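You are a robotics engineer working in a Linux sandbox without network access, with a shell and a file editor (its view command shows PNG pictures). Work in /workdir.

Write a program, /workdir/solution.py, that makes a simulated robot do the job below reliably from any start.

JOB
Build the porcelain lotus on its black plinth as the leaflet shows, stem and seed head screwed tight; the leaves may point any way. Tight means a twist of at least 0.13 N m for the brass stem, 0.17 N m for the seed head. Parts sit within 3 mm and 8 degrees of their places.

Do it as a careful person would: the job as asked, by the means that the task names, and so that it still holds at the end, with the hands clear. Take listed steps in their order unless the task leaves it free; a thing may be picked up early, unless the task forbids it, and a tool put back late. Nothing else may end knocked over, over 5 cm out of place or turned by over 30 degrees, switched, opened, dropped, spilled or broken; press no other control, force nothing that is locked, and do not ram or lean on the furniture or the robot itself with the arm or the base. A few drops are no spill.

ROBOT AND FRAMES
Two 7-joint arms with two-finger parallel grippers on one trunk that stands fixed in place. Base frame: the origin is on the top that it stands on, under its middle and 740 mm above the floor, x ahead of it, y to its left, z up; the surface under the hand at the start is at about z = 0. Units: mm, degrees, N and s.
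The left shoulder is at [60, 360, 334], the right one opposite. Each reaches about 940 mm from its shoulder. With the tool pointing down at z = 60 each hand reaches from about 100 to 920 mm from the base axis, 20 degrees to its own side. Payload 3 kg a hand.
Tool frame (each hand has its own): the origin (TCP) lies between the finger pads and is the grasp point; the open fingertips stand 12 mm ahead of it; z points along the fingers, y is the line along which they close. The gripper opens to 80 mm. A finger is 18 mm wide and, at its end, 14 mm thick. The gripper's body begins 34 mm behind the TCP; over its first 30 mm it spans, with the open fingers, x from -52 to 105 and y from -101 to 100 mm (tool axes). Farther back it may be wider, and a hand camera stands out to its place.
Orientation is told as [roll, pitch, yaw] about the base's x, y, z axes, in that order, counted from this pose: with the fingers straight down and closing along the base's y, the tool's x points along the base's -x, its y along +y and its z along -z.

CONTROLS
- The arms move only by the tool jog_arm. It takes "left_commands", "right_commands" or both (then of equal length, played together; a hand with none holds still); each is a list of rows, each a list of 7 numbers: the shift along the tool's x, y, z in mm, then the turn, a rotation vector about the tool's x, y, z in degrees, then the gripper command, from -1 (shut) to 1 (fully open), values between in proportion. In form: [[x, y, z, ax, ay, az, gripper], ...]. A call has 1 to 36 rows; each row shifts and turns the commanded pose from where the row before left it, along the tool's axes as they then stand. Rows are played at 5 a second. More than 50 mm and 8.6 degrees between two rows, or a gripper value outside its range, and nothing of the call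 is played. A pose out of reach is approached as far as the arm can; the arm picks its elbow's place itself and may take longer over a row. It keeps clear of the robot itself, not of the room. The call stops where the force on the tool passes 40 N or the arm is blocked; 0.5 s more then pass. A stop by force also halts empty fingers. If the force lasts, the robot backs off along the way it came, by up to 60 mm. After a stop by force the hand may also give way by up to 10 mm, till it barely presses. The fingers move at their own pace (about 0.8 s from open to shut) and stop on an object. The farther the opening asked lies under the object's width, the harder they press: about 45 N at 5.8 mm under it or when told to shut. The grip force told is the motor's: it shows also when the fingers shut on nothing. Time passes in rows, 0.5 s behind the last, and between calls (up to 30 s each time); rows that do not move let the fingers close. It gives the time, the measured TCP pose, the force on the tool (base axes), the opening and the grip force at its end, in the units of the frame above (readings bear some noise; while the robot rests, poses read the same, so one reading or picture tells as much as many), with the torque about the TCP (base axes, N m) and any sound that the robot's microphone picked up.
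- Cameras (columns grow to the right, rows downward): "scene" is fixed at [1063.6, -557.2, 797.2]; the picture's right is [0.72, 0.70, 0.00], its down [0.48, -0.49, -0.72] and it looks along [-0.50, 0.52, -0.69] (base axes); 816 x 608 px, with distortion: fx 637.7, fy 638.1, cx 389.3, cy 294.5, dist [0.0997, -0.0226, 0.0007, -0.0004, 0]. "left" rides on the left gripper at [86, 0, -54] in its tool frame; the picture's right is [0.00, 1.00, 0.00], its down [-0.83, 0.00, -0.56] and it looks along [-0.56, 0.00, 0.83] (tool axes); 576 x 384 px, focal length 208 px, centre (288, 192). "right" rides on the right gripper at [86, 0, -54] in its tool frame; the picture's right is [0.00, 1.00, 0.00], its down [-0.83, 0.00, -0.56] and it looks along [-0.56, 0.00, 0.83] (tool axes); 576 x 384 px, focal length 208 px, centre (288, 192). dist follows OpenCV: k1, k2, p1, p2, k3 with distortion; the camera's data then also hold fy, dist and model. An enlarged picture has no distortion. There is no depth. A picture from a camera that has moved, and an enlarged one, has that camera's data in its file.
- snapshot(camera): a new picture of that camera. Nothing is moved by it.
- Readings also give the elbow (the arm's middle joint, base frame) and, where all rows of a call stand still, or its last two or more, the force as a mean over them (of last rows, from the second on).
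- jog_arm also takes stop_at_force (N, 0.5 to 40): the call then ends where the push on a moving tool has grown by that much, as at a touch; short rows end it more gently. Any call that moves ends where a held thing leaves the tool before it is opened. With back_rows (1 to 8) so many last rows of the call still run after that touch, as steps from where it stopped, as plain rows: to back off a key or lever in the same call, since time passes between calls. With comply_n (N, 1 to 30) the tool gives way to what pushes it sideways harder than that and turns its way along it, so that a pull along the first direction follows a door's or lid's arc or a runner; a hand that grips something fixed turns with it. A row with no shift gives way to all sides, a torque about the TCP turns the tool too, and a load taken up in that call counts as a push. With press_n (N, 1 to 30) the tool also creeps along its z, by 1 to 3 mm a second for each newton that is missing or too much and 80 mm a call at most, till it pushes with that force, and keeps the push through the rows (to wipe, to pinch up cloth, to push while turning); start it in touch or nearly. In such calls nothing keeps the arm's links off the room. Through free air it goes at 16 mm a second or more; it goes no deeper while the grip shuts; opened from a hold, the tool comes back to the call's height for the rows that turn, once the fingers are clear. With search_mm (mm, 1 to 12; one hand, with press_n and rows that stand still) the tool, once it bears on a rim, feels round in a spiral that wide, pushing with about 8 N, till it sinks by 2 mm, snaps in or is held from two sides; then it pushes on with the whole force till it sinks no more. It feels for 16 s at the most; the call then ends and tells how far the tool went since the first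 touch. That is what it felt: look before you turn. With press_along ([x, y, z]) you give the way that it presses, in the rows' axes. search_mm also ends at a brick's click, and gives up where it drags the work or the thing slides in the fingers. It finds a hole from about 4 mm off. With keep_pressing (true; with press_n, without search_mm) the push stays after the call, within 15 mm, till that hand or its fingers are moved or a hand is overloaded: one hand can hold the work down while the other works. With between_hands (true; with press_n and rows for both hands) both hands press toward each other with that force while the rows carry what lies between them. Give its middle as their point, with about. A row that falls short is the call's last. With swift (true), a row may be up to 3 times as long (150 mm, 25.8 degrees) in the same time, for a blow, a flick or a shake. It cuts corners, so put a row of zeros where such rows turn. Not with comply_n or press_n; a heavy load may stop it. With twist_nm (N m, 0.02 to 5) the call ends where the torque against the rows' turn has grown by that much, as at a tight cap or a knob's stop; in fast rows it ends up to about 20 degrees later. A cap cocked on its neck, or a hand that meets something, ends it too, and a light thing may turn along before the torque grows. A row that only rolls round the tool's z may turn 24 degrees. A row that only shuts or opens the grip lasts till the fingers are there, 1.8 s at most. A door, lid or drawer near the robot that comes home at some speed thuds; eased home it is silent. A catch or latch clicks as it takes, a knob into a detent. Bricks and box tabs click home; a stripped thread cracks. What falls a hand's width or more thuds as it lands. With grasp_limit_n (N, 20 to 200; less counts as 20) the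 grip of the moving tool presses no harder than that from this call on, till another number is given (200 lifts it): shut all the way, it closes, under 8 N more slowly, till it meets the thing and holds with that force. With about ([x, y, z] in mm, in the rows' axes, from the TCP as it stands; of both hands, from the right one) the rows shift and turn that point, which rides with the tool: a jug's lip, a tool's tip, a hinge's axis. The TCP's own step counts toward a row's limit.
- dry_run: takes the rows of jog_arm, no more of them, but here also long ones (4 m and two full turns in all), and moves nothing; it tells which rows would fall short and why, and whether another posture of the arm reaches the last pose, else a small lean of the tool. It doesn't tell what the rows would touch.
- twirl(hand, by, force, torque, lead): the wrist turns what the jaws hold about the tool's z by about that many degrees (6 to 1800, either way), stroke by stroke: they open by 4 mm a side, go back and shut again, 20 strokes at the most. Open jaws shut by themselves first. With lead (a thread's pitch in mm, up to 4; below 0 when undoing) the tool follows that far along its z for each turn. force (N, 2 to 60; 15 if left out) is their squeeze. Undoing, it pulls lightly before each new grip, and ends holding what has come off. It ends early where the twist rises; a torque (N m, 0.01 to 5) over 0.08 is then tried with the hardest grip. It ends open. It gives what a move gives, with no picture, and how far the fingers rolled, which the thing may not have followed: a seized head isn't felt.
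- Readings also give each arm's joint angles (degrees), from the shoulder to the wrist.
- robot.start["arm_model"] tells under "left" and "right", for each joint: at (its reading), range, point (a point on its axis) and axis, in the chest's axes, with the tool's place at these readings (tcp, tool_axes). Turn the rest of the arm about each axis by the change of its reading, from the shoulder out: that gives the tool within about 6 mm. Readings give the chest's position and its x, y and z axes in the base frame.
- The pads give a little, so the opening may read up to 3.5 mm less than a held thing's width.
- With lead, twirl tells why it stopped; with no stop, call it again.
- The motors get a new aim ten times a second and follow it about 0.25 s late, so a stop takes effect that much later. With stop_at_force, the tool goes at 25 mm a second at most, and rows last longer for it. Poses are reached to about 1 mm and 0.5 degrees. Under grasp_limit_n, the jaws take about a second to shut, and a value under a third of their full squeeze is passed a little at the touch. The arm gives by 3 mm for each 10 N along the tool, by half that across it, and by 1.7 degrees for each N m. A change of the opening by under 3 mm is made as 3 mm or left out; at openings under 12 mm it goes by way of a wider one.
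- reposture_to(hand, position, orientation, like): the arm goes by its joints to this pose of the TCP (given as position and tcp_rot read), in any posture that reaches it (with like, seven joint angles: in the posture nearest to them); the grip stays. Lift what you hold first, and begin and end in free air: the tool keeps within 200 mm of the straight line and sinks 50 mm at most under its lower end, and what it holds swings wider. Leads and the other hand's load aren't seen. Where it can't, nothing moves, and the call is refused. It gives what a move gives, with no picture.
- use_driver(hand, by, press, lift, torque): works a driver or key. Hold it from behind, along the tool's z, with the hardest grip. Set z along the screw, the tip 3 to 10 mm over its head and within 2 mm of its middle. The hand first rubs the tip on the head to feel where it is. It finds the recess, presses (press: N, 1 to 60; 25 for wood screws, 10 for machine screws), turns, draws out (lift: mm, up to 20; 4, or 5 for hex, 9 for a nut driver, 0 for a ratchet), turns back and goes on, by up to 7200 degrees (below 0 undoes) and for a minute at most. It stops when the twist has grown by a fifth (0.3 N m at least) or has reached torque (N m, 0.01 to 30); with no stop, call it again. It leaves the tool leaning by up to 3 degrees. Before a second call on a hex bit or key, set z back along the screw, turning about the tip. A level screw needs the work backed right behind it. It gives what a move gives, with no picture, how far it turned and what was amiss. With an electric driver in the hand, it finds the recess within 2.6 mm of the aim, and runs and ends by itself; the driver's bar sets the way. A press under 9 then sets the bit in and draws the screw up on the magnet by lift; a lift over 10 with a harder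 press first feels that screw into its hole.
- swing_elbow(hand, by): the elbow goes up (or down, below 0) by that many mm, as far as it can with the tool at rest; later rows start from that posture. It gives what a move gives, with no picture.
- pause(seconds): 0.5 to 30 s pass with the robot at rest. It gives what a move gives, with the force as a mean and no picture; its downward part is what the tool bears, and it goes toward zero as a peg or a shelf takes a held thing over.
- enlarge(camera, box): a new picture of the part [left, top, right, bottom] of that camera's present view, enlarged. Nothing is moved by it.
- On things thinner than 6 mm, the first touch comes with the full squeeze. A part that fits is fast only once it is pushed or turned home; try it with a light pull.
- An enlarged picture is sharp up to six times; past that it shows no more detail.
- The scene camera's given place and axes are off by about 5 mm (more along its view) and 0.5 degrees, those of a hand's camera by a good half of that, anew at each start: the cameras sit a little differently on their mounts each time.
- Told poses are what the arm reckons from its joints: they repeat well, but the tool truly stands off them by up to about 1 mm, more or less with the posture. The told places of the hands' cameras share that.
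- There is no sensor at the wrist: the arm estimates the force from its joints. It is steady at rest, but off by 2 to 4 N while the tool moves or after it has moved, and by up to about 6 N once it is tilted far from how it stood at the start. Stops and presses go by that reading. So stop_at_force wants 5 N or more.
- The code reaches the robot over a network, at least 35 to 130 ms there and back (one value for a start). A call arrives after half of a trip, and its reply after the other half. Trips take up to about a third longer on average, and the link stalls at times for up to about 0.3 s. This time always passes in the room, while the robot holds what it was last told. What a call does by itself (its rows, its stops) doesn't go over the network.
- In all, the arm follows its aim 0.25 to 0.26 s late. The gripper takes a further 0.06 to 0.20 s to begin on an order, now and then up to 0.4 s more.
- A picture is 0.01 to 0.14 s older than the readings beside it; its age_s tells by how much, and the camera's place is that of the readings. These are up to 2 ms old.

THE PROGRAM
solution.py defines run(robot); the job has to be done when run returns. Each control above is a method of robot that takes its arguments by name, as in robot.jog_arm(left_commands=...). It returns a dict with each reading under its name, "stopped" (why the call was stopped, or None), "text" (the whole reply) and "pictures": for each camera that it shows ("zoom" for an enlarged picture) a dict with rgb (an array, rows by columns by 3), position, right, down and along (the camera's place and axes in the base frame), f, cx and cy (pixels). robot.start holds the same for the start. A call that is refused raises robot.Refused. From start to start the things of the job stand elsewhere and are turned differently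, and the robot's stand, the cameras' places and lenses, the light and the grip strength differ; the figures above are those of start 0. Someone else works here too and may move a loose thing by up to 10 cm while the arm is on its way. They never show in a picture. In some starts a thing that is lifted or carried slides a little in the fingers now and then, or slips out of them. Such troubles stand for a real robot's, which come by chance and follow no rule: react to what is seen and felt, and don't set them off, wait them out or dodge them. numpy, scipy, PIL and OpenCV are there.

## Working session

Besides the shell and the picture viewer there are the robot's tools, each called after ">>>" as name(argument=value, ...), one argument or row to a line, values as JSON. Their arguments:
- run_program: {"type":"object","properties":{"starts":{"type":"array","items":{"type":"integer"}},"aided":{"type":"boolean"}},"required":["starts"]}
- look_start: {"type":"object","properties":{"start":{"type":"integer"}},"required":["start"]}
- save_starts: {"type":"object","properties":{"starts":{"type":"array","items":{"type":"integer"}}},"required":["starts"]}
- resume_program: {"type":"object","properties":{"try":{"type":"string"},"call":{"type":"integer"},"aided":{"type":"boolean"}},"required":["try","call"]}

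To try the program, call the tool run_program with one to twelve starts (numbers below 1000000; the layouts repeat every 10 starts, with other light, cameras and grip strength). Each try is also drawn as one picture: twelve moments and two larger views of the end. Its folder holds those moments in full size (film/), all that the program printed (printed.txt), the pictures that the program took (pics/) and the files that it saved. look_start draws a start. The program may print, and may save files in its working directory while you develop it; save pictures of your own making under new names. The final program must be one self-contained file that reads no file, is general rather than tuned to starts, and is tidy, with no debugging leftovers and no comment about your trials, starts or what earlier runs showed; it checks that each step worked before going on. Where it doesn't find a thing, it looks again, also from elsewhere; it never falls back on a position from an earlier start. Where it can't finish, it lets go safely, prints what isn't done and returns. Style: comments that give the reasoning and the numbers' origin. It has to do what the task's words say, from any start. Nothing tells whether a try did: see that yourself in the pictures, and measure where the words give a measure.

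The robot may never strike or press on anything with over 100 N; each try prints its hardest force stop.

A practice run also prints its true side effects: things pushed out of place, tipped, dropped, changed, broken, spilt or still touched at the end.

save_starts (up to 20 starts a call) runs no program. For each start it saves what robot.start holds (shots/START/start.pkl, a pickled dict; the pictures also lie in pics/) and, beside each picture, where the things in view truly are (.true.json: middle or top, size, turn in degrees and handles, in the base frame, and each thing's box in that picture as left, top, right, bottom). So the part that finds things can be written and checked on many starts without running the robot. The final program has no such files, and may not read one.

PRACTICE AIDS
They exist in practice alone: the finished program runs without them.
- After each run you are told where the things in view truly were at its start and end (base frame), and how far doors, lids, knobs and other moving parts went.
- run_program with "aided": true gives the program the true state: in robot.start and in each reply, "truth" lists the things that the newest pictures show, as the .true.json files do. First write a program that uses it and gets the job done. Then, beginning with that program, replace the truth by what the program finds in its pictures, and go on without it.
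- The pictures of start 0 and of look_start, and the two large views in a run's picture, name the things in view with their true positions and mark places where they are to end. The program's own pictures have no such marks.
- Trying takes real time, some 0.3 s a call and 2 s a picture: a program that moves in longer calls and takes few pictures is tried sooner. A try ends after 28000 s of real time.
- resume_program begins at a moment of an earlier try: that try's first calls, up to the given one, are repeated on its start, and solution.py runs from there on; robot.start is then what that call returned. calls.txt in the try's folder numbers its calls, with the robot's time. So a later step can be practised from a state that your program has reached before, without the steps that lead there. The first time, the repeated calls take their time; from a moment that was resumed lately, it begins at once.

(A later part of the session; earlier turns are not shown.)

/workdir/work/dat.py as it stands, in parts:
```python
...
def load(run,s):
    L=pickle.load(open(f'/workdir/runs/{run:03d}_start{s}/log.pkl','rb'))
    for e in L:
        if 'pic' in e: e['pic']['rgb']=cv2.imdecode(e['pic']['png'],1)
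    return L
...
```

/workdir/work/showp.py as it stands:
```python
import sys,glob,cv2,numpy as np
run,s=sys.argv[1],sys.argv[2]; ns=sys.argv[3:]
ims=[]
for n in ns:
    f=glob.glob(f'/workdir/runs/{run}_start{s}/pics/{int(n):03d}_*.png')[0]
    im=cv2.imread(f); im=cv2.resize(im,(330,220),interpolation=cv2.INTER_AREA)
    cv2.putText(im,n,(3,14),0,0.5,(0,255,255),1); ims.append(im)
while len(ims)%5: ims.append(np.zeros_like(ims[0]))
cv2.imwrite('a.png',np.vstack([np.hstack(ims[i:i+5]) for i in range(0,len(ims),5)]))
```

View /workdir/work/a.png

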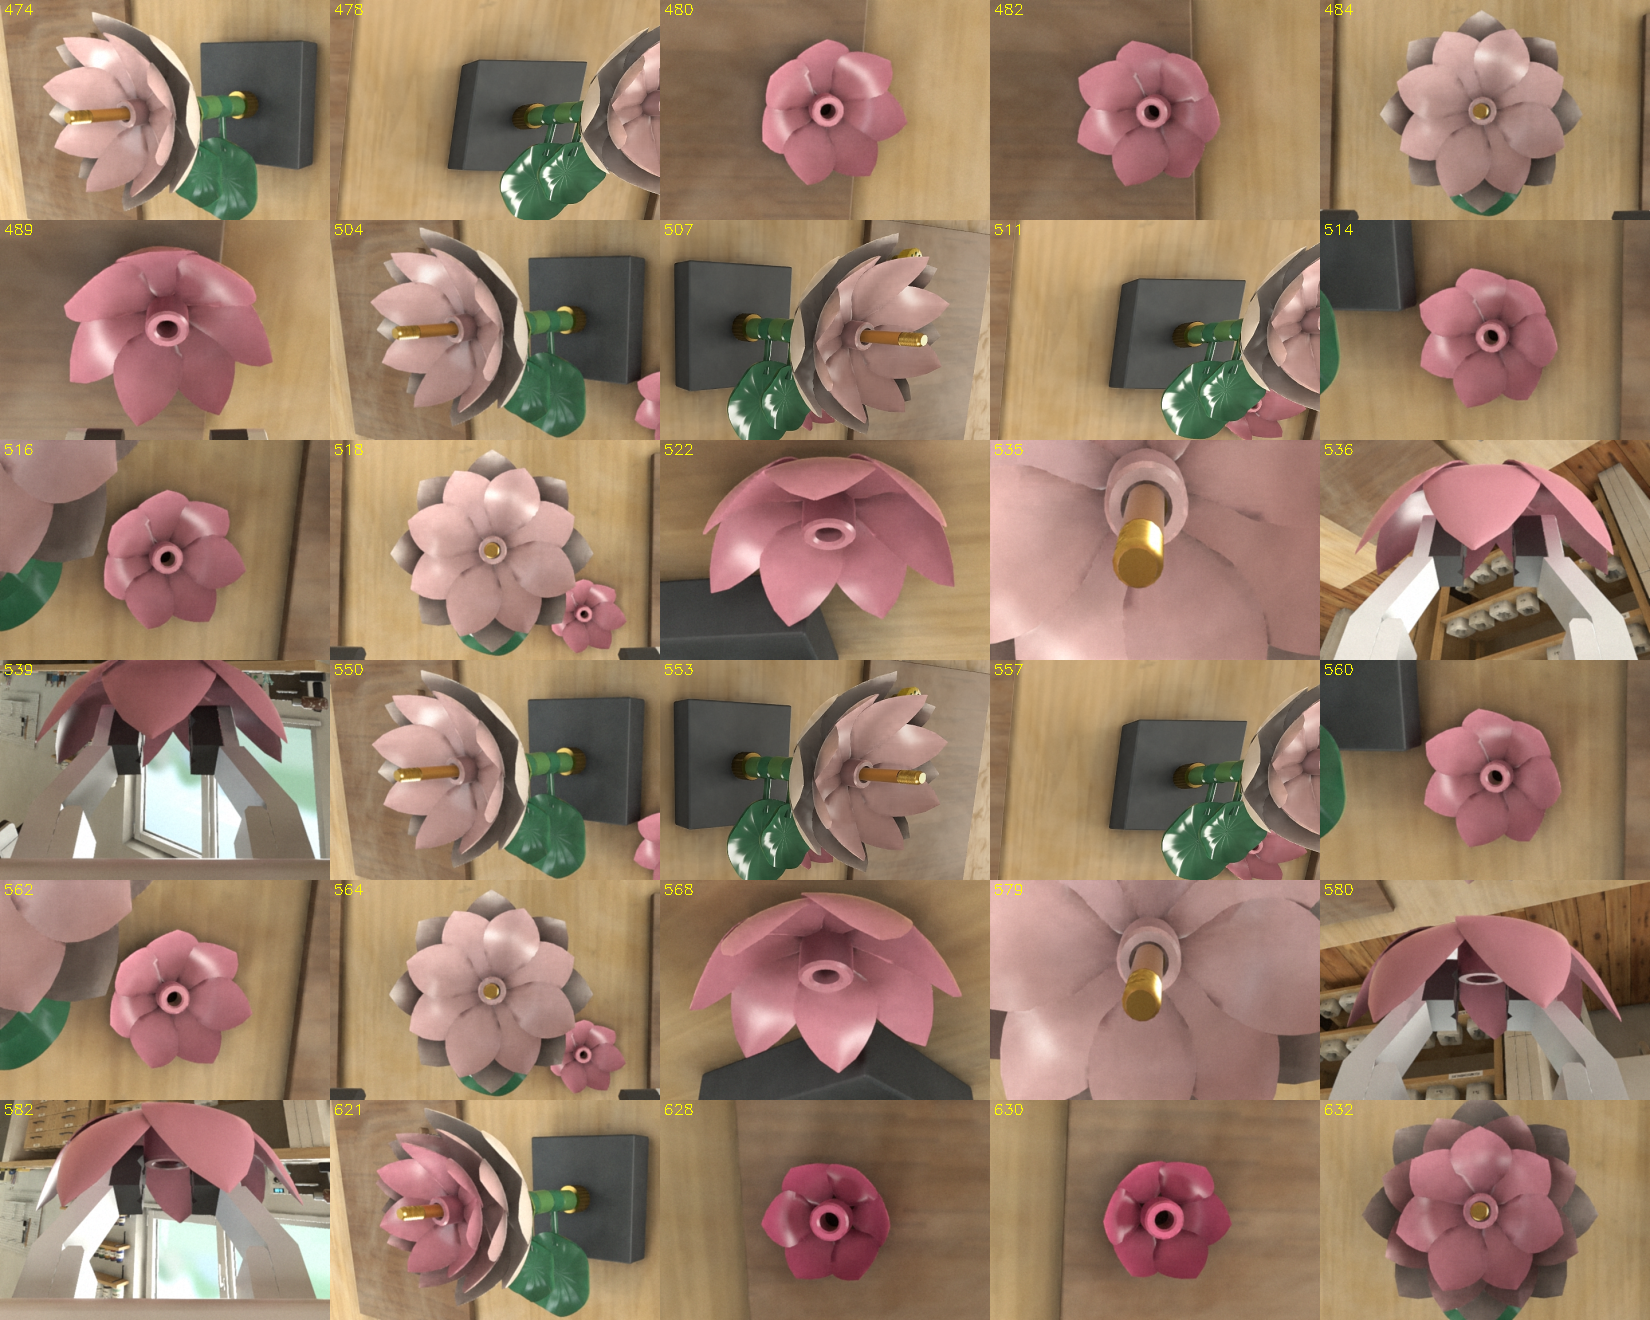

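```bash
cd /workdir/work; python3 - <<'E'
import json,numpy as np
L=np.column_stack([[0,1,0],[-0.83,0,-0.56],[-0.56,0,0.83]])
for n in (461,462,465,489,522,535,536,539,568,579,580,582):
    d=json.load(open(f'/workdir/runs/034_start200/pics/{n:03d}_zoom.json'))
    if n==461: print(d.keys())
    A=np.column_stack([d['right'],d['down'],d['along']]); R=A@np.linalg.inv(L)
    p=np.array(d['position'])-R@[86,0,-54]
    print(n,p.round(1),'z',R[:,2].round(2),'x',R[:,0].round(2),'tilt',np.degrees(np.arccos(-R[2,2])).round(1))
E
sed -n 560,625p ../runs/034_start200/calls.txt | tr '\n' ';'; python3 showp.py 034 200 461 462 465 535 536 539 579 580 582 621; ls ../runs/034_start200/film
```

```text
dict_keys(['position', 'right', 'down', 'along', 'f', 'cx', 'cy', 'age_s'])
461 [528.2   7.1 242.6] z [ 0. -0. -1.] x [-0.96 -0.26 -0.  ] tilt 2.9
462 [528.3   7.1 242.7] z [ 0. -0. -1.] x [-0.96 -0.26 -0.  ] tilt 2.9
465 [469.3 -10.4 244.5] z [ 0.03  0.01 -1.  ] x [-0.96 -0.26 -0.03] tilt 3.3
489 [588.5 385.3  93.6] z [ 0.  0. -1.] x [-1. -0. -0.] tilt 2.9
522 [543.5 113.7  81.7] z [-0.08 -0.37 -0.93] x [ 0.16  0.91 -0.38] tilt 22.3
535 [517.3 -48.  245.8] z [ 0.   -0.01 -1.  ] x [-0.76  0.65 -0.01] tilt 2.9
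536 [517.3 -48.  245.8] z [ 0.   -0.01 -1.  ] x [-0.76  0.65 -0.01] tilt 2.9
539 [469.1 -10.9 242.9] z [ 0.58 -0.41 -0.7 ] x [-0.58  0.39 -0.71] tilt 45.4
568 [556.  106.4  81.9] z [-0.24 -0.29 -0.92] x [ 0.59  0.71 -0.38] tilt 22.3
579 [530.  -24.3 245.8] z [-0. -0. -1.] x [-0.96  0.28 -0.  ] tilt 2.9
580 [530.  -24.3 245.8] z [-0. -0. -1.] x [-0.96  0.28 -0.  ] tilt 3.0
582 [469.5 -10.5 244.9] z [ 0.46 -0.33 -0.82] x [-0.66  0.49 -0.56] tilt 34.5
560 719.6 s jog_arm;561 720.3 s jog_arm;562 722.4 s jog_arm;563 723.2 s jog_arm;564 723.9 s jog_arm;565 724.8 s jog_arm;566 725.6 s jog_arm;567 727.3 s jog_arm;568 729.1 s jog_arm;569 731.8 s jog_arm;570 732.2 s enlarge;571 734.1 s jog_arm;572 734.5 s snapshot;573 735.0 s snapshot;574 735.5 s enlarge;575 737.2 s jog_arm;576 737.6 s enlarge;577 739.8 s jog_arm;578 740.2 s enlarge;579 742.0 s jog_arm;580 742.5 s enlarge;581 746.1 s jog_arm;582 747.3 s jog_arm;583 748.6 s jog_arm;584 749.4 s jog_arm;585 750.8 s jog_arm;586 751.5 s jog_arm;587 752.7 s jog_arm;588 756.0 s jog_arm;589 756.5 s enlarge;590 756.9 s dry_run;591 759.3 s jog_arm;592 761.6 s jog_arm;593 762.1 s enlarge;594 762.9 s jog_arm;595 764.8 s jog_arm;596 765.5 s jog_arm;597 766.5 s jog_arm;598 767.8 s jog_arm;599 768.8 s jog_arm;600 771.0 s jog_arm;601 774.1 s jog_arm;602 774.5 s enlarge;603 775.1 s enlarge;604 776.4 s jog_arm;605 776.8 s enlarge;606 777.9 s jog_arm;607 778.6 s jog_arm;608 779.4 s jog_arm;609 781.0 s jog_arm;610 782.5 s jog_arm;611 783.5 s jog_arm;612 786.0 s jog_arm;613 786.5 s enlarge;614 788.3 s jog_arm;615 791.2 s reposture_to;616 791.7 s snapshot;617 792.2 s snapshot;618 792.7 s enlarge;619 794.6 s jog_arm;620 795.1 s enlarge;621 796.6 s jog_arm;622 797.1 s enlarge;623 799.8 s dry_run;624 801.2 s jog_arm;625 804.1 s jog_arm;00_0s.png
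01_33s.png
02_70s.png
03_108s.png
04_158s.png
05_227s.png
06_352s.png
07_481s.png
08_628s.png
09_735s.png
10_861s.png
11_968s.png
```

View /workdir/runs/034_start200/film.png

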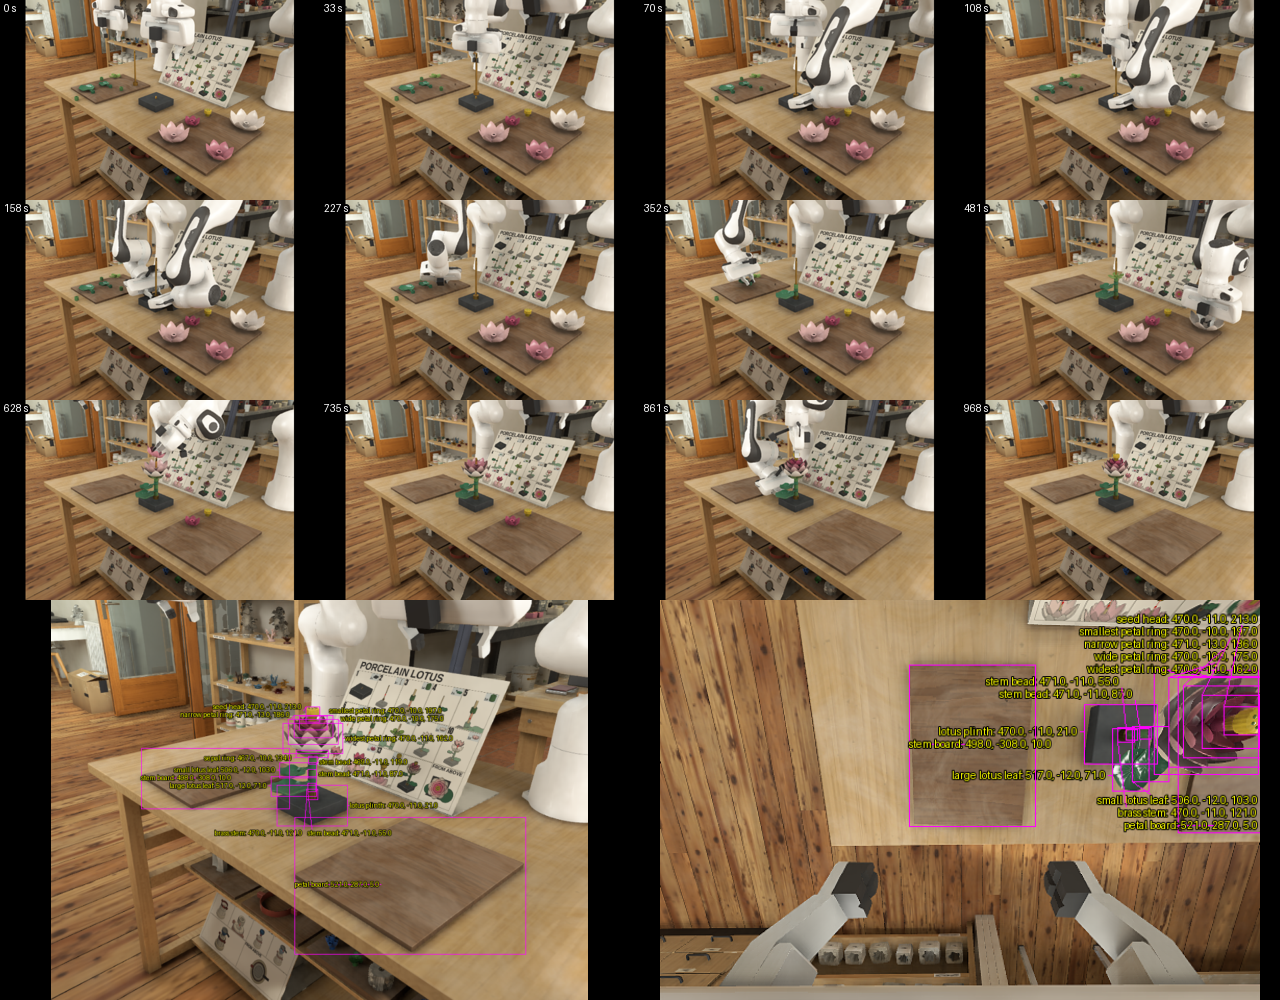

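```bash
cd /workdir/work; cat src/parts.py; cat src/dev.py; cat dat.py; cat build.sh
```

```text
# ---------------------------------------------------------------- the parts
# Sizes are in mm, measured on the parts. A part's origin is the middle of its underside, z runs
# along its bore, and x points to a petal's tip or to the leaf's blade.

def hub(height):
    """An 18 mm hub with a 9 mm bore; both edges lie 1 mm down, under their chamfers."""
    return np.vstack([circle(4.5, height - 1), circle(9.15, height - 1, side=1)])


def barrel(height):
    """A hub that stands free, so that its whole outside shows."""
    underside = [circle(9.15, 1, cap=-1, side=1), circle(4.5, 1, cap=-1)]
    return np.vstack([hub(height), *underside, flanks(9.15, 1, height - 1, 6)])


def petals(count, radius, height, inward, downward, breadth=1.0):
    """The rim from each tip toward the next notch; it falls inward and downward as a parabola."""
    s = np.linspace(0, 1, 9)
    r, z = radius - inward[0] * s - inward[1] * s ** 2, height - downward[0] * s - downward[1] * s ** 2
    angles = [(k + way * breadth * s / 2) * 2 * np.pi / count for k in range(count) for way in (1, -1)]
    return np.vstack([curve(np.column_stack([r * np.cos(a), r * np.sin(a), z]))[1:-1] for a in angles])


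def blade(middle, radius):
    stalk = [line([10, y, 7], [middle - radius, y, 7], 5) for y in (-2.5, 2.5)]
    return np.vstack([circle(radius, 11.3, count=40, x=middle), *stalk])


def block(half, height):
    """Top edges (1 mm down, as they are rounded) and foot edges of a square block."""
    return np.vstack([line(half * (heading(a) - heading(a + 90)) + z * UP,
                           half * (heading(a) + heading(a + 90)) + z * UP, 14, cap * UP, heading(a))
                      for a in (0, 90, 180, 270) for z, cap in ((height - 1, 1), (0.5, -1))])


def threaded_end(top, length):
    """An M8 end: its flat, the taper under it, and the thread down to where it stops."""
    return np.vstack([circle(3.3, top, count=16), circle(4.0, top - 2.5, count=16),
                      flanks(4.15, top - length + 2, top - 3, 4), circle(4.2, top - length, cap=-1, side=1, count=16)])


@dataclass(eq=False)
class Kind:
    name: str
    colour: tuple       # log(red / green), log(blue / green), log(green), less those of the table
    size: float         # radius of its patch of colour, seen from above
    reach: float        # how far it extends from its axis
    top: float          # its height
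    shape: np.ndarray
    height: float = 0   # what it adds to the stack
    period: float = 0   # the turn that repeats its outline; 0 if it is round


STEM_LENGTH, PLINTH_TOP, STUD_TOP = 181.0, 30.0, 41.0
FOOT = np.vstack([circle(12, 16, side=1), circle(11.7, 0.5, cap=-1, side=1), flanks(12, 0, 16, 3)])
TIP = np.vstack([threaded_end(STEM_LENGTH, 13.5), flanks(4.1, 135, STEM_LENGTH - 13, 8)])
STUD = threaded_end(STUD_TOP, STUD_TOP - PLINTH_TOP)
POD = np.vstack([circle(13.4, 26, side=1, count=32), circle(13.2, 13, cap=-1, side=1), flanks(13.2, 13, 25, 4),
                 circle(7.6, 0, cap=-1, side=1, count=16), circle(4.2, 0, cap=-1, count=12)])
HUB_TOP = np.vstack([hub(1.3), circle(5.8, 1.3), circle(8, 1.3)])      # in the hand it shows 1.3 mm too high
SEEDS = np.vstack([circle(2.1, 26.9, count=8, x=x, y=y)
                   for x, y, _ in [0 * UP] + [7.85 * heading(k * 360 / 7) for k in range(7)]])

PLINTH = Kind('plinth', (-0.16, 0.25, -0.73), 55, 78, STUD_TOP, block(55, PLINTH_TOP), period=90)
STEM = Kind('stem', (0.2, -0.45, -0.7), 12, 12, STEM_LENGTH, np.vstack([FOOT, flanks(4.1, 20, 135, 16), TIP]), 16)
ROD = Kind('stem', STEM.colour, 12, 12, STEM_LENGTH, np.vstack([FOOT, flanks(4.1, 20, 165, 16)]), 16)
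BEAD = Kind('bead', (-0.40, -0.15, -0.40), 9, 9, 18, barrel(18), 18)
LARGE_LEAF = Kind('large leaf', (-0.67, -0.04, -0.40), 38, 102, 14, np.vstack([hub(14), blade(64.3, 38.1)]), 14, 360)
SMALL_LEAF = Kind('small leaf', (-0.67, -0.04, -0.40), 27, 80, 14, np.vstack([hub(14), blade(53.2, 27.1)]), 14, 360)
LEAF_HUB = Kind("leaf's hub", LARGE_LEAF.colour, 9, 9, 14, barrel(14), 14)
SEPALS = Kind('sepal ring', (-0.32, -0.32, -0.16), 32, 36, 12,
              np.vstack([hub(12), petals(5, 35.7, 9.5, (2.6, 2.3), (0.4, 2.3), 0.62)]), 12, 72)
WIDEST = Kind('widest ring', (-0.09, 0.20, 0.06), 56, 62, 43,
              np.vstack([hub(15), petals(8, 61.7, 42.8, (5.5, 4.1), (12.8, 9.6))]), 15, 45)
WIDE = Kind('wide ring', (0.06, 0.24, -0.12), 47, 52, 39,
            np.vstack([hub(15), petals(8, 51.9, 38.6, (4.6, 3.2), (12.2, 8.7))]), 15, 45)
NARROW = Kind('narrow ring', (0.30, 0.35, -0.56), 38, 41, 32,
              np.vstack([hub(15), petals(7, 40.8, 31.6, (3.6, 1.8), (9.3, 7.4))]), 15, 360 / 7)
SMALLEST = Kind('smallest ring', (0.62, 0.52, -1.17), 27, 29, 24,
                np.vstack([hub(15), petals(6, 28.9, 23.8, (2.5, 0.4), (6.3, 5.4))]), 15, 60)
SEED_HEAD = Kind('seed head', (-0.02, -0.66, 0.03), 13, 14, 26, np.vstack([POD, SEEDS]), 26, 360 / 7)
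LEAVES, RINGS = (LARGE_LEAF, SMALL_LEAF), (WIDEST, WIDE, NARROW, SMALLEST)
BOWLS = RINGS[:3]       # wide enough for the fingers to reach the hub
KINDS = (PLINTH, STEM, BEAD, *LEAVES, SEPALS, *RINGS, SEED_HEAD)
# The ways a part can rest: its tilt, and the height of its origin over what it rests on.
RESTS = {kind: [(0, 0)] for kind in KINDS} | {
    STEM: [(0, 0), (92.6, 12)], BEAD: [(0, 0), (90, 9)],
    SEED_HEAD: [(0, 0), (71, 7.2), (90, 13.4), (180, 27), (45, 5.4), (107, 20.4)]}      # the last two lean on a board

WOODS = [(0, 0, 0), (0.06, 0.04, -0.5), (0.08, 0.0, -1.1), (0.22, -0.14, -0.35)]    # table, board, shade, floor
PALETTE = WOODS + sorted({kind.colour for kind in KINDS})
BOARD = 10.0                                                                         # the boards' thickness
# How high a thing of each colour may stand; the thin stem is left out.
TOPS = np.float32([0, BOARD, 0, 0] + [BOARD + max(k.top * (k is not STEM) for k in KINDS if k.colour == colour)
                                      for colour in PALETTE[len(WOODS):]])
GREENS = [PALETTE.index(kind.colour) for kind in (BEAD, LARGE_LEAF, SEPALS)]


@dataclass
class Part:
    kind: Kind
    place: np.ndarray
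    axes: np.ndarray

    @property
    def tilt(self):
        return np.degrees(np.arccos(np.clip(self.axes[2, 2], -1, 1)))

    @property
    def yaw(self):
        a = self.axes
        return np.degrees(np.arctan2(a[1, 0] - a[0, 1], a[0, 0] + a[1, 1]))

    @property
    def points(self):
        return self.place + self.kind.shape[:, :3] @ self.axes.T

    def at(self, z):
        return self.place + z * self.axes[:, 2]

    def reversed(self):
        """End for end, which to a bead is all the same."""
        return Part(self.kind, self.at(self.kind.top), self.axes @ turn([1, 0, 0], 180))

    def moved(self, p, R):
        return Part(self.kind, p + R @ self.place, R @ self.axes)

    def seen_from(self, p, R):
        return self.moved(-R.T @ p, R.T)

    def score(self, views):
        return scores(self.kind.shape, views, self.place[None], self.axes[None], 0.3)[0]


# ---------------------------------------------------------------- finding them

LEVEL, FLAT = np.eye(3)[None], np.eye(3)[:2]      # the one upright pose; the two level directions


def grid(*axes):
    return np.stack(np.meshgrid(*axes, indexing='ij'), -1).reshape(-1, len(axes)).astype(float)


def steps(limit, step):
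    return np.arange(-limit, limit + step / 2, step)


def log_colour(rgb):
    red, green, blue = np.moveaxis(np.log(rgb + 4), -1, 0)
    return np.stack([red - green, blue - green, green], -1)


def table_colour(view):
    """The bare table is the brighter half of what lies in front of the robot. Colours are told
    against it, which takes out the light's strength and the camera's cast."""
    pixels = view.project(grid(np.arange(330, 690, 8), steps(550, 8), [0]))
    colours = log_colour(view.sample(view.rgb, pixels[view.inside(pixels) & (pixels[:, 1] < FINGER_ROW)]))
    return np.median(colours[colours[:, 2] > np.percentile(colours[:, 2], 55)], axis=0)


def classify(colours):
    """Index of the nearest colour of the palette; brightness counts little, as shade changes it."""
    weights = np.float32([1, 1, 0.25])
    palette = np.float32(PALETTE) * weights
    return ((palette ** 2).sum(1) - 2 * (colours * weights) @ palette.T).argmin(-1)


def share(mask, inner, outer):
    """How much of the ring between these radii (mm) is filled, on a map of 2 mm cells."""
    r = np.hypot(*np.meshgrid(*[steps(2 * int(outer / 2), 2)] * 2))
    kernel = np.float32((r >= inner) & (r <= outer))
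    return cv2.filter2D(np.float32(mask), -1, kernel / kernel.sum())


FINGER_ROW = 244        # the open fingers begin below this row of a hand camera's whole picture


class Survey:
    """A whole picture, sorted by colour: where parts may lie, and what is in a hand's way."""

    def __init__(self, view):
        self.view, self.table = view, table_colour(view)
        self.labels = np.uint8(classify(log_colour(view.rgb) - self.table))
        self.labels[FINGER_ROW:] = 0
        self.leaflet, self.edges = self.blank_leaflet(), []
        xs, ys = np.arange(120, 720, 2), view.eye[1] + steps(420, 2)
        ys = ys[abs(ys) < 585]      # the table ends at about x = 712 and y = 600
        self.cells = grid(xs, ys, [20]).reshape(len(xs), len(ys), 3)        # at a part's mid height

    def blank_leaflet(self):
        """The leaflet is the long white patch that runs out of the picture's top. Its drawings
        would pass for parts, so it is blanked. Gives points of its foot."""
        white = cv2.morphologyEx(np.uint8(self.labels == PALETTE.index(WIDEST.colour)), cv2.MORPH_CLOSE, np.ones((3, 3)))
        for outline in cv2.findContours(white, cv2.RETR_EXTERNAL, cv2.CHAIN_APPROX_SIMPLE)[0]:
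            rim = self.view.onto(outline[:, 0], 0)
            if outline[:, 0, 1].min() == 0 and np.ptp(rim[:, 1]) > 190:
                cv2.fillConvexPoly(self.labels, cv2.convexHull(outline), 0)
                return rim[rim[:, 0] > rim[:, 0].max() - 40]

    def look_up(self, image, points):
        return cv2.remap(image, np.float32(self.view.project(points)), None, cv2.INTER_NEAREST)

    def spots(self, kind):
        """Merit and place of where such a part may be: a disc of its size full of its colour,
        with little of that colour around it."""
        if kind is STEM:
            return self.rods()
        own = np.float32(self.labels == PALETTE.index(kind.colour))
        like = np.float32(np.isin(self.labels, GREENS)) if kind is BEAD else own
        merit = (share(self.look_up((own + like) / 2, self.cells), 0, kind.size)
                 - share(self.look_up(like, self.cells), kind.size + 4, 1.2 * kind.size + 8))
        return [(merit[at], self.cells[at][None]) for at in self.peaks(merit, max(kind.size, 16))]

    def rods(self):
        """Merit and ends of thin brass lines as long as the stem, upright or lying."""
        own = np.float32(self.labels == PALETTE.index(STEM.colour))
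        lines = [(70 * UP, UP)] + [(-8 * UP, heading(a)) for a in range(0, 180, 6)]        # middle, direction
        filled = [np.mean([self.look_up(own, self.cells + middle + t * way) for t in steps(84, 21)], axis=0)
                  for middle, way in lines]
        merits = np.array([share(line, 0, 2) - share(line, 12, 16) for line in filled])
        merits[0] *= 1.3        # seen from aside, an upright line also passes for a lying one
        found = []
        for at in self.peaks(merits.max(0), 60):
            middle, way = lines[merits[:, at[0], at[1]].argmax()]
            found.append((merits.max(0)[at], self.cells[at] + middle + np.outer([-90, 90], way)))
        return found

    def peaks(self, merit, apart):
        merit, found = merit.copy(), []
        while merit.max() > 0.25 and len(found) < 5:
            found.append(np.unravel_index(merit.argmax(), merit.shape))
            merit[np.linalg.norm(self.cells - self.cells[found[-1]], axis=-1) < apart] = 0
        return found

    def note_edges(self, views, part):
        """A board may have the table's colour, but enlarged views show its straight edges."""
        middle, turns = part.at(part.kind.height / 2) * [1, 1, 0], spins(360, 3)
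        places = (middle + np.arange(11, 33.0)[:, None, None] * turns[:, :, 0]).reshape(-1, 3)
        turns = np.tile(turns, (22, 1, 1))
        merits = scores(line([0, -30, BOARD], [0, 30, BOARD], 24), views, places, turns, 1)
        self.edges = [(places[i], turns[i, :, 0]) for i in np.argsort(-merits)[:6] if merits[i] > 0.45]      # grain: 0.4

    def from_leaflet(self, points):
        """How far these points are from the leaflet, which leans back at 55 degrees."""
        if self.leaflet is None:
            return np.full(points.shape[:-1], np.inf)
        before = (points - self.leaflet[:, 0].max() * np.eye(3)[0]) @ turn([0, 1, 0], 55) @ UP
        beside = np.maximum(self.leaflet[:, 1].min() - points[..., 1], points[..., 1] - self.leaflet[:, 1].max())
        return np.where(np.minimum(before, beside) > 0, np.hypot(before, beside), np.maximum(before, beside))

    def crowding(self, points, target):
        """For each row of points, how deep they reach into things other than the target. A point
        can be inside a thing only if it shows on its patch of colour and lies under its top."""
        tops = cv2.medianBlur(TOPS[self.labels], 3)
        outline = self.view.project(np.vstack([target.points, target.points * [1, 1, 0] + BOARD * UP]))
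        own = cv2.fillConvexPoly(np.zeros_like(self.labels), cv2.convexHull(np.int32(outline)), 1)
        tops[cv2.dilate(own, np.ones((5, 5))) > 0] = 0
        depth = sum(weight * np.maximum(self.look_up(cv2.dilate(tops, np.ones((size, size))), points) - points[..., 2], 0)
                    for size, weight in ((3, 1.0), (11, 0.1)))      # touching counts more than coming close
        depth += np.maximum(14 - self.from_leaflet(points), 0)
        for place, outward in self.edges:
            depth += ((points - place) @ outward > -2) * np.maximum(BOARD + 3 - points[..., 2], 0)
        return depth.sum(-1)


def best_pose(shape, views, places, turns, slack):
    """The best of these poses; places and turns are paired as numpy broadcasts them."""
    places, turns = np.broadcast_arrays(np.asarray(places)[..., None], turns)
    places, turns = places[..., 0].reshape(-1, 3), turns.reshape(-1, 3, 3)
    best = np.concatenate([scores(shape, views, places[i:i + 2000], turns[i:i + 2000], slack)
                           for i in range(0, len(places), 2000)]).argmax()
    return places[best], turns[best]


def leanings(limit, step):
    """Rotations that lean the z axis every way, by up to `limit` degrees."""
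    leans = grid(steps(limit, step), steps(limit, step), [0])
    return turn(leans[np.linalg.norm(leans, axis=1) <= limit + 1], 1)


def spins(period, step):
    return turn(grid([0], [0], np.arange(0, max(period, 1), step)), 1)


def dark_spots(view, near, within):
    """Pixels that may be a hub's bore: much darker than the ring around them."""
< truncated lines 289-331 >
...axes, turns = righting(UP, tip - foot), righting(UP, tip - foot) @ leanings(12, 3)
            middles = near + grid(steps(6, 3), steps(6, 3), steps(24, 4)) @ axes.T
            yield best_pose(kind.shape[::2], views, middles[:, None] - 90 * turns[:, :, 2], turns, 2)
    elif kind in (BEAD, SEED_HEAD):
        middle = patch_middle(kind, views, near, table) * [1, 1, 0]
        for tilt, lift in RESTS[kind]:
            turns = spins(360 * (tilt % 180 > 0), 7.5) @ turn([0, 1, 0], tilt)
            places = middle + grid(steps(3, 1), steps(3, 1), [lift, BOARD + lift])[:, None]
            place, axes = best_pose(POD if kind is SEED_HEAD else kind.shape, views,
                                    places - 0.55 * kind.top * turns[:, :, 2] * [1, 1, 0], turns, 1)
            yield best_pose(kind.shape, views, place, axes @ spins(kind.period, 5), 1)
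    else:
        for pixel in dark_spots(views[0], near, kind.reach - kind.size + 25 + np.ptp(spot[:, 1]) / 2):
            tops = views[0].onto(pixel, near[2] + np.arange(-12.0, 50.0, 2.0))
            top, axes = best_pose(hub(0), views, tops[:, None], leanings(45, 15), 1.5)
            top, axes = refine(hub(0), views, top, axes, np.eye(3), axes.T[:2], (2, 1.5, 1))
            if scores(hub(0), views, top[None], axes[None], 0.5)[0] > 0.3:
                leans = leanings(27, 9 if kind in LEAVES else 4.5) @ axes
                turns = (leans[:, None] @ spins(kind.period, 3)).reshape(-1, 3, 3)
                yield best_pose(kind.shape[::2], views, top - kind.height * turns[:, :, 2], turns, 2)


def colour_fits(part, view, table):
    """Whether the part has its kind's colour. A leaf's hub and stalk fit either leaf, so its blade
    must be green up to the rim. These hubs look much like beads, so a bead must stand clear of green."""
    def colours(pixels):
        return log_colour(view.sample(view.rgb, pixels)) - table

    def filled(points, labels):
        return np.isin(classify(colours(view.project(points))), labels).mean()

    kind, around = part.kind, np.array([heading(a) for a in range(0, 360, 10)])
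    if kind is STEM:
        return filled(np.linspace(part.at(20), part.at(170)), PALETTE.index(kind.colour)) > 0.25    # the rest may gleam
    if kind in LEAVES:
        rim = 0.85 * kind.size * around + [kind.reach - kind.size, 0, 11]
        return filled(part.place + rim @ part.axes.T, GREENS) > 0.6
    pixels = trace(kind.shape, view, part.place[None], part.axes[None])[0][0]
    middle = view.project(part.at(9)) if kind is BEAD else pixels.mean(0)
    seen = PALETTE[classify(np.median(colours(middle + 0.85 * (pixels - middle)), axis=0))]
    if kind is BEAD:
        return seen in (BEAD.colour, SEPALS.colour) and filled(part.at(9) + 20 * around, GREENS) < 0.4
    return seen == kind.colour or (kind in RINGS and part.score([view]) > 0.62)      # glare may bleach its petals


def fitted(kind, views, place, axes):
    """The part, fitted freely from this rough pose."""
    return Part(kind, *refine(kind.shape, views, place, axes, np.eye(3), axes.T[:3 if kind.period else 2]))


def rested(part, views):
    """The free fit scatters by 3 mm in height and some degrees in tilt. So the part is taken to
    stand or lie flat on the table or on a board, unless that fits clearly worse."""
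    kind, axis = part.kind, part.axes[:, 2]
    tilt, lift = min(RESTS[kind], key=lambda rest: abs(rest[0] - part.tilt))
    axes = righting(axis, turn(heading(np.degrees(np.arctan2(axis[1], axis[0])) + 90), tilt) @ UP) @ part.axes
    place = part.at(kind.height) - kind.height * axes[:, 2]
    for z in np.array([0, BOARD, PLINTH_TOP]) + lift:
        if abs(place[2] - z) < 4.5:
            place[2] = z
    flat = Part(kind, *refine(kind.shape, views, place, axes, FLAT, UP if kind.period or tilt else ()))
    slight = np.linalg.norm(axes[:, 2] - part.axes[:, 2]) * max(kind.reach, kind.top) < 3.5
    return flat if slight or flat.score(views) > part.score(views) - 0.05 else part


def recognise(kind, views, spot, table):
    """Score and pose of such a part near this spot, from two enlarged views."""
    parts = [rested(fitted(kind, views, *guess), views) for guess in first_guesses(kind, views, spot, table)]
    found = [(part.score(views), part) for part in parts if colour_fits(part, views[0], table)]
    return max(found, key=lambda pair: pair[0], default=(0, None))


def from_near_by(view, part):
    """The part in a close, slanting view. Only this tells for sure which way a bead lies."""
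    kind, lying = part.kind, part.tilt > 60
    open_to_doubt = lying and kind is BEAD
    turns = spins(360 * open_to_doubt, 7.5) @ part.axes @ spins(kind.period * lying, 4)
    middle = part.at(kind.top / 2)
    lifts = [0, 9 - middle[2], BOARD + 9 - middle[2]] if open_to_doubt else [0]        # on the table or on a board
    middles = middle + grid(steps(4, 1), steps(4, 1), np.unique(np.round(lifts, 1)))
    guess = best_pose(kind.shape, [view], middles[:, None] - kind.top / 2 * turns[:, :, 2], turns, 1)
    return Part(kind, *refine(kind.shape, [view], *guess, FLAT, UP if kind.period or lying else ()))


def part_in_hand(view, was, R):
    """Score and pose of a held part, which may have slid along the pads, swung about the line
    between them, or turned. A ring's petals are modelled only to 2 mm, so they tell just its turn.
    Its hub alone gives no distance, but it lies in the pads' groove and can only slide down."""
    kind, up = was.kind, was.axes[:, 2]
    core = HUB_TOP if kind in (SEPALS, *RINGS) else kind.shape - kind.height * np.eye(13)[2]      # origin at the top
    ways = np.array([up] if kind in (SEPALS, *BOWLS) else [up, np.cross(R[:, 1], up)])
    tops = was.at(kind.height) + grid(np.arange(-9, 3.5, 0.75), steps(4.5, 0.75))[:, :len(ways)] @ ways
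    fits = []
    for swings, doubt in ((steps(0, 1), 0), (steps(20, 5), 0.08)):       # swung far, a round top looks the same again
        turns = turn(np.outer(swings, R[:, 1]), 1) @ was.axes
        top, axes = best_pose(core, [view], np.unique(tops, axis=0)[:, None], turns, 0.7)
        top, axes = refine(core, [view], top, axes, ways, R[:, 1], (1, 1, 0.6, 0.6, 0.4))
        fits.append((scores(core, [view], top[None], axes[None], 0.3)[0] - doubt, top - kind.height * axes[:, 2], axes))
    score, place, axes = max(fits, key=lambda fit: fit[0])
    if kind.period:
        place, axes = best_pose(kind.shape, [view], place, axes @ spins(kind.period, 2), 1.5)
        place, axes = refine(kind.shape, [view], place, axes, (), axes[:, 2])
    return score, Part(kind, place, axes)


def stem_in_hand(view, was, p, R):
    """The held stem. Along the fingers it lies in the pads' groove; across them it may lie anywhere.
    The camera tells its slide only to 3 mm, so a smaller change than twice that is not believed."""
    length, swings = (p - was.place) @ was.axes[:, 2], turn(np.outer(steps(8, 0.4), R[:, 1]), 1) @ was.axes
    across = abs(was.axes[:, 2] @ R[:, 2]) < 0.5
    pivot = was.at(length) if across else p
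    places = pivot - (length + np.arange(-9, 33.0))[:, None, None] * swings[:, :, 2]
    slid = np.linalg.norm(best_pose(STEM.shape[::2], [view], places, swings, 1.2)[0] - pivot)
    length = slid if abs(slid - length) > 6 else length
    shape = STEM.shape - length * np.eye(13)[2]         # with its origin between the pads
    pivots = pivot + np.outer(steps(4 * across, 1), R[:, 2])[:, None]
    guess = best_pose(shape, [view], pivots, swings, 1)
    pivot, axes = refine(shape, [view], *guess, R[:, 2] if across else (), was.axes.T[:2])
    stem = Part(STEM, pivot - length * axes[:, 2], axes)
    return stem.score([view]), stem


# ---- development logging
import pickle, functools, traceback, time as _time
_LOG, _TXT, _CTX = [], open('log.txt', 'w'), ['']
np.set_printoptions(suppress=True, precision=2, linewidth=200)
_NAMES = {"leaf's hub": 'leaf', 'plinth': 'plinth', 'stem': 'brass', 'bead': 'bead', 'large leaf': 'large', 'small leaf': 'small lotus', 'sepal ring': 'sepal', 'widest ring': 'widest',
          'wide ring': 'wide p', 'narrow ring': 'narrow', 'smallest ring': 'smallest', 'seed head': 'seed'}
_ST = dict(clock=0, truth=None)
def note(*a):
    print(f"[{_ST['clock']:6.1f}]", *a, file=_TXT, flush=True)
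def _ps(p): return f'{p.kind.name} {p.place} ax {np.degrees(p.axes[:, 2])} yaw {p.yaw:.1f}'
def _tr(kind, near):
    T = [t for t in _ST['truth'] or [] if _NAMES[kind.name] in t['name']]
    if not T: return ''
    t = min(T, key=lambda t: np.linalg.norm(np.array(t['centre']) - near)); return f"TRUE {t['centre']} yaw {t['yaw']} tilt {t['tilt']}"
class _Spy:
    def __init__(s, robot): s._r = robot
    def __getattr__(s, n):
        f = getattr(s._r, n)
        if n in ('start', 'Refused'): return f
        def g(**k):
            r = f(**k)
            _ST['clock'] = r.get('clock', _ST['clock'])
            if _ST['clock'] > _ST.get('cap', 2000): raise RuntimeError('clock cap')
            if r.get('truth'): _ST['truth'] = r['truth']
            if n == 'jog_arm':
                h = 'left' if 'left_commands' in k else 'right'
                snd = [l for l in r['text'].split('\n') if 'sound' in l.lower()]
                _LOG.append(dict(tag='jog', ctx=_CTX[-1], hand=h, clock=r['clock'], rows=k[h + '_commands'], opts={a: b for a, b in k.items() if 'commands' not in a},
                                 r={a: b for a, b in r.items() if a not in ('pictures', 'truth')}))
                if r['stopped'] or snd or 'short' in r['text']: note('   jog', _CTX[-1], h, (r['stopped'] or '')[:60], snd, [l[:90] for l in r['text'].split('\n') if 'short' in l], r[h + '_position'], r[h + '_force'], r[h + '_width'])
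            return r
        return g
def _wrap(owner, name, after=None):
    f = owner[name] if isinstance(owner, dict) else getattr(owner, name)
    @functools.wraps(f)
    def g(*a, **k):
        _CTX.append(name)
        try:
            r = f(*a, **k)
        except Setback as e:
            if not hasattr(e, 'told'): e.told = note('SETBACK in', name, e)
            raise
        finally:
            _CTX.pop()
        if after: after(r, *a, **k)
        return r
    owner.__setitem__(name, g) if isinstance(owner, dict) else setattr(owner, name, g)
def _pic(pic, hand, box=None):
    d = {k: v for k, v in pic.items() if k != 'rgb'}; d['png'] = cv2.imencode('.jpg', pic['rgb'], [1, 96, cv2.IMWRITE_JPEG_SAMPLING_FACTOR, cv2.IMWRITE_JPEG_SAMPLING_FACTOR_444])[1]
    _ST['n'] = _ST.get('n', -1) + 1
    _LOG.append(dict(tag='pic', n=_ST['n'], ctx='/'.join(_CTX[1:]), hand=hand.name, p=hand.p.copy(), R=hand.R.copy(), width=hand.width, mount=hand.mount, pic=d, truth=_ST['truth'], clock=_ST['clock'],
                     held=hand.held and (hand.held.kind.name, hand.held.place.copy(), hand.held.axes.copy()), step=_ST.get('step')))
_wrap(Hand, 'picture', _pic)
_wrap(Hand, 'calibrate', lambda r, h: note('mount', h.name, h.mount))
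_score = Part.score
def _sc(p, views):
    s = _score(p, views); _ST['score'] = s
    if _CTX[-1] not in ('recognise', 'part_in_hand'): note(f"  #{_ST['n']} {_CTX[-1]} {s:.2f}", _ps(p), _tr(p.kind, p.place))
    return s
Part.score = _sc
_wrap(globals(), 'recognise', lambda r, kind, views, near, table: note(f"  #{_ST['n']} recognise {kind.name} at {near.mean(0)} {r[0]:.2f}", r[1] and _ps(r[1]), _tr(kind, near.mean(0))))
_wrap(globals(), 'part_in_hand', lambda r, *a: note(f"  #{_ST['n']} look_in_hand {r[0]:.2f}", _ps(r[1]), _tr(r[1].kind, r[1].place)))
_wrap(globals(), 'stem_in_hand')
_wrap(Hand, 'look_in_hand', lambda r, h: note('    held', _ps(h.held), 'w', h.width))
_wrap(Lotus, 'choose_grasp', lambda r, s, h, *a: note('  grasp', h.name, r[0], round(h.split(r[1])[0]), h.split(r[1])[1], 'out', r[2]))
_wrap(Lotus, 'pick_up', lambda r, s, h, *a: note('    picked', _ps(h.held), 'w', h.width, h.reply[h.name + '_grasp_force']))
_wrap(Lotus, 'sight_post', lambda r, s, h: note(f"  #{_ST['n']} post", r, 'plinth', s.plinth.place))
_wrap(Lotus, 'thread', lambda r, s, h: note('  threaded base', h.held.moved(h.p, h.R).place, 'lowest', round(s.lowest_base(h), 1), 'tcp', h.p, round(h.split(h.R)[0]), h.split(h.R)[1], h.reply[h.name + '_force']))
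def _tq(r, h, *a):
    note('    turn', h.name, round(a[-2] if len(a) > 2 else a[-1] if np.ndim(a[0]) else a[0]), 'T', h.reply[h.name + '_ft_torque'], 'F', h.reply[h.name + '_force'], h.reply[h.name + '_grasp_force'], h.width, h.p)
_wrap(Hand, 'swivel', _tq); _wrap(Arm, 'roll', lambda r, h, *a: a[0] > 0 and _tq(r, h, *a))
_wrap(Lotus, 'hold_plinth', lambda r, s, h: note('  hold', h.name, h.p, h.reply[h.name + '_force']))
_wrap(Lotus, 'feel_foot', lambda r, s, h: note('    felt', _ps(h.held)))
for _n in ('find', 'find_plinth', 'fit_plinth', 'inspect', 'screw', 'tighten_foot', 'tighten_head', 'put_back', 'set_aside', 'clear_hands', 'approach', 'line_up', 'true_up'): _wrap(Lotus, _n)
_wrap(Hand, 'unwind', lambda r, h: note('  UNWIND', h.name, h.p, np.round(h.joints), h.reply['stopped']))
for _n in ('survey', 'let_go', 'look_at'): _wrap(Hand, _n)
_add = Lotus.add
def _add2(s, kind, *a):
    pickle.dump(_LOG, open('log.pkl', 'wb'))
    _ST['step'] = (len(s.stack), kind.name); note('==', len(s.stack), kind.name, 'elbows', [h.reply[h.name + '_elbow'] for h in s.hands]); return _add(s, kind, *a)
Lotus.add = _add2
def _all(tag):
    note('ALL', tag, ' '.join(f"{t['name'][:10].replace(' ', '_')}:{t['centre'][2]:.0f}/{t['yaw']:.0f}/{t['tilt']}" for t in _ST['truth'] or [] if abs(t['centre'][1]) < 130 and 'leaflet' not in t['name']))
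_wrap(Lotus, 'side_view', lambda r, s, h, k: _all('inspect'))
_wrap(Lotus, 'turn_ring', lambda r, s, h, ring, d: note('  TURN_RING', ring.kind.name, round(d, 1)))
_wrap(Lotus, 'stroke', lambda r, s, *a: s.stack and _all('stroke'))
_run = run
def run(robot):
    try:
        _run(_Spy(robot))
        note('END')
    except Exception:
        note(traceback.format_exc()); print(traceback.format_exc()[-600:])
    finally:
        pickle.dump(_LOG, open('log.pkl', 'wb'))
import pickle,cv2,numpy as np,glob
def load(run,s):
    L=pickle.load(open(f'/workdir/runs/{run:03d}_start{s}/log.pkl','rb'))
    for e in L:
        if 'pic' in e: e['pic']['rgb']=cv2.imdecode(e['pic']['png'],1)
    return L
def bgr(e,txt=None):
    im=np.ascontiguousarray(e['pic']['rgb'][...,::-1])
    if txt is not None: cv2.putText(im,txt,(4,18),0,.6,(0,255,255),1)
    return im
def pics(run,s):
    P=[e for e in pickle.load(open(f'/workdir/runs/{run:03d}_start{s}/log.pkl','rb')) if e['tag']=='pic']
    for e in P: e['pic']['rgb']=cv2.imdecode(e['pic']['png'],1)
    return P
def jogs(run,s): return [e for e in pickle.load(open(f'/workdir/runs/{run:03d}_start{s}/log.pkl','rb')) if e['tag']=='jog']
#!/bin/sh
cd /workdir/work/src
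if [ "$1" = final ]; then cat motion.py vision.py parts.py hand.py job.py > ../../solution.py
else cat motion.py vision.py parts.py hand.py job.py dev.py $1 > ../../solution.py; fi
python3 -m py_compile ../../solution.py && wc -l ../../solution.py
```

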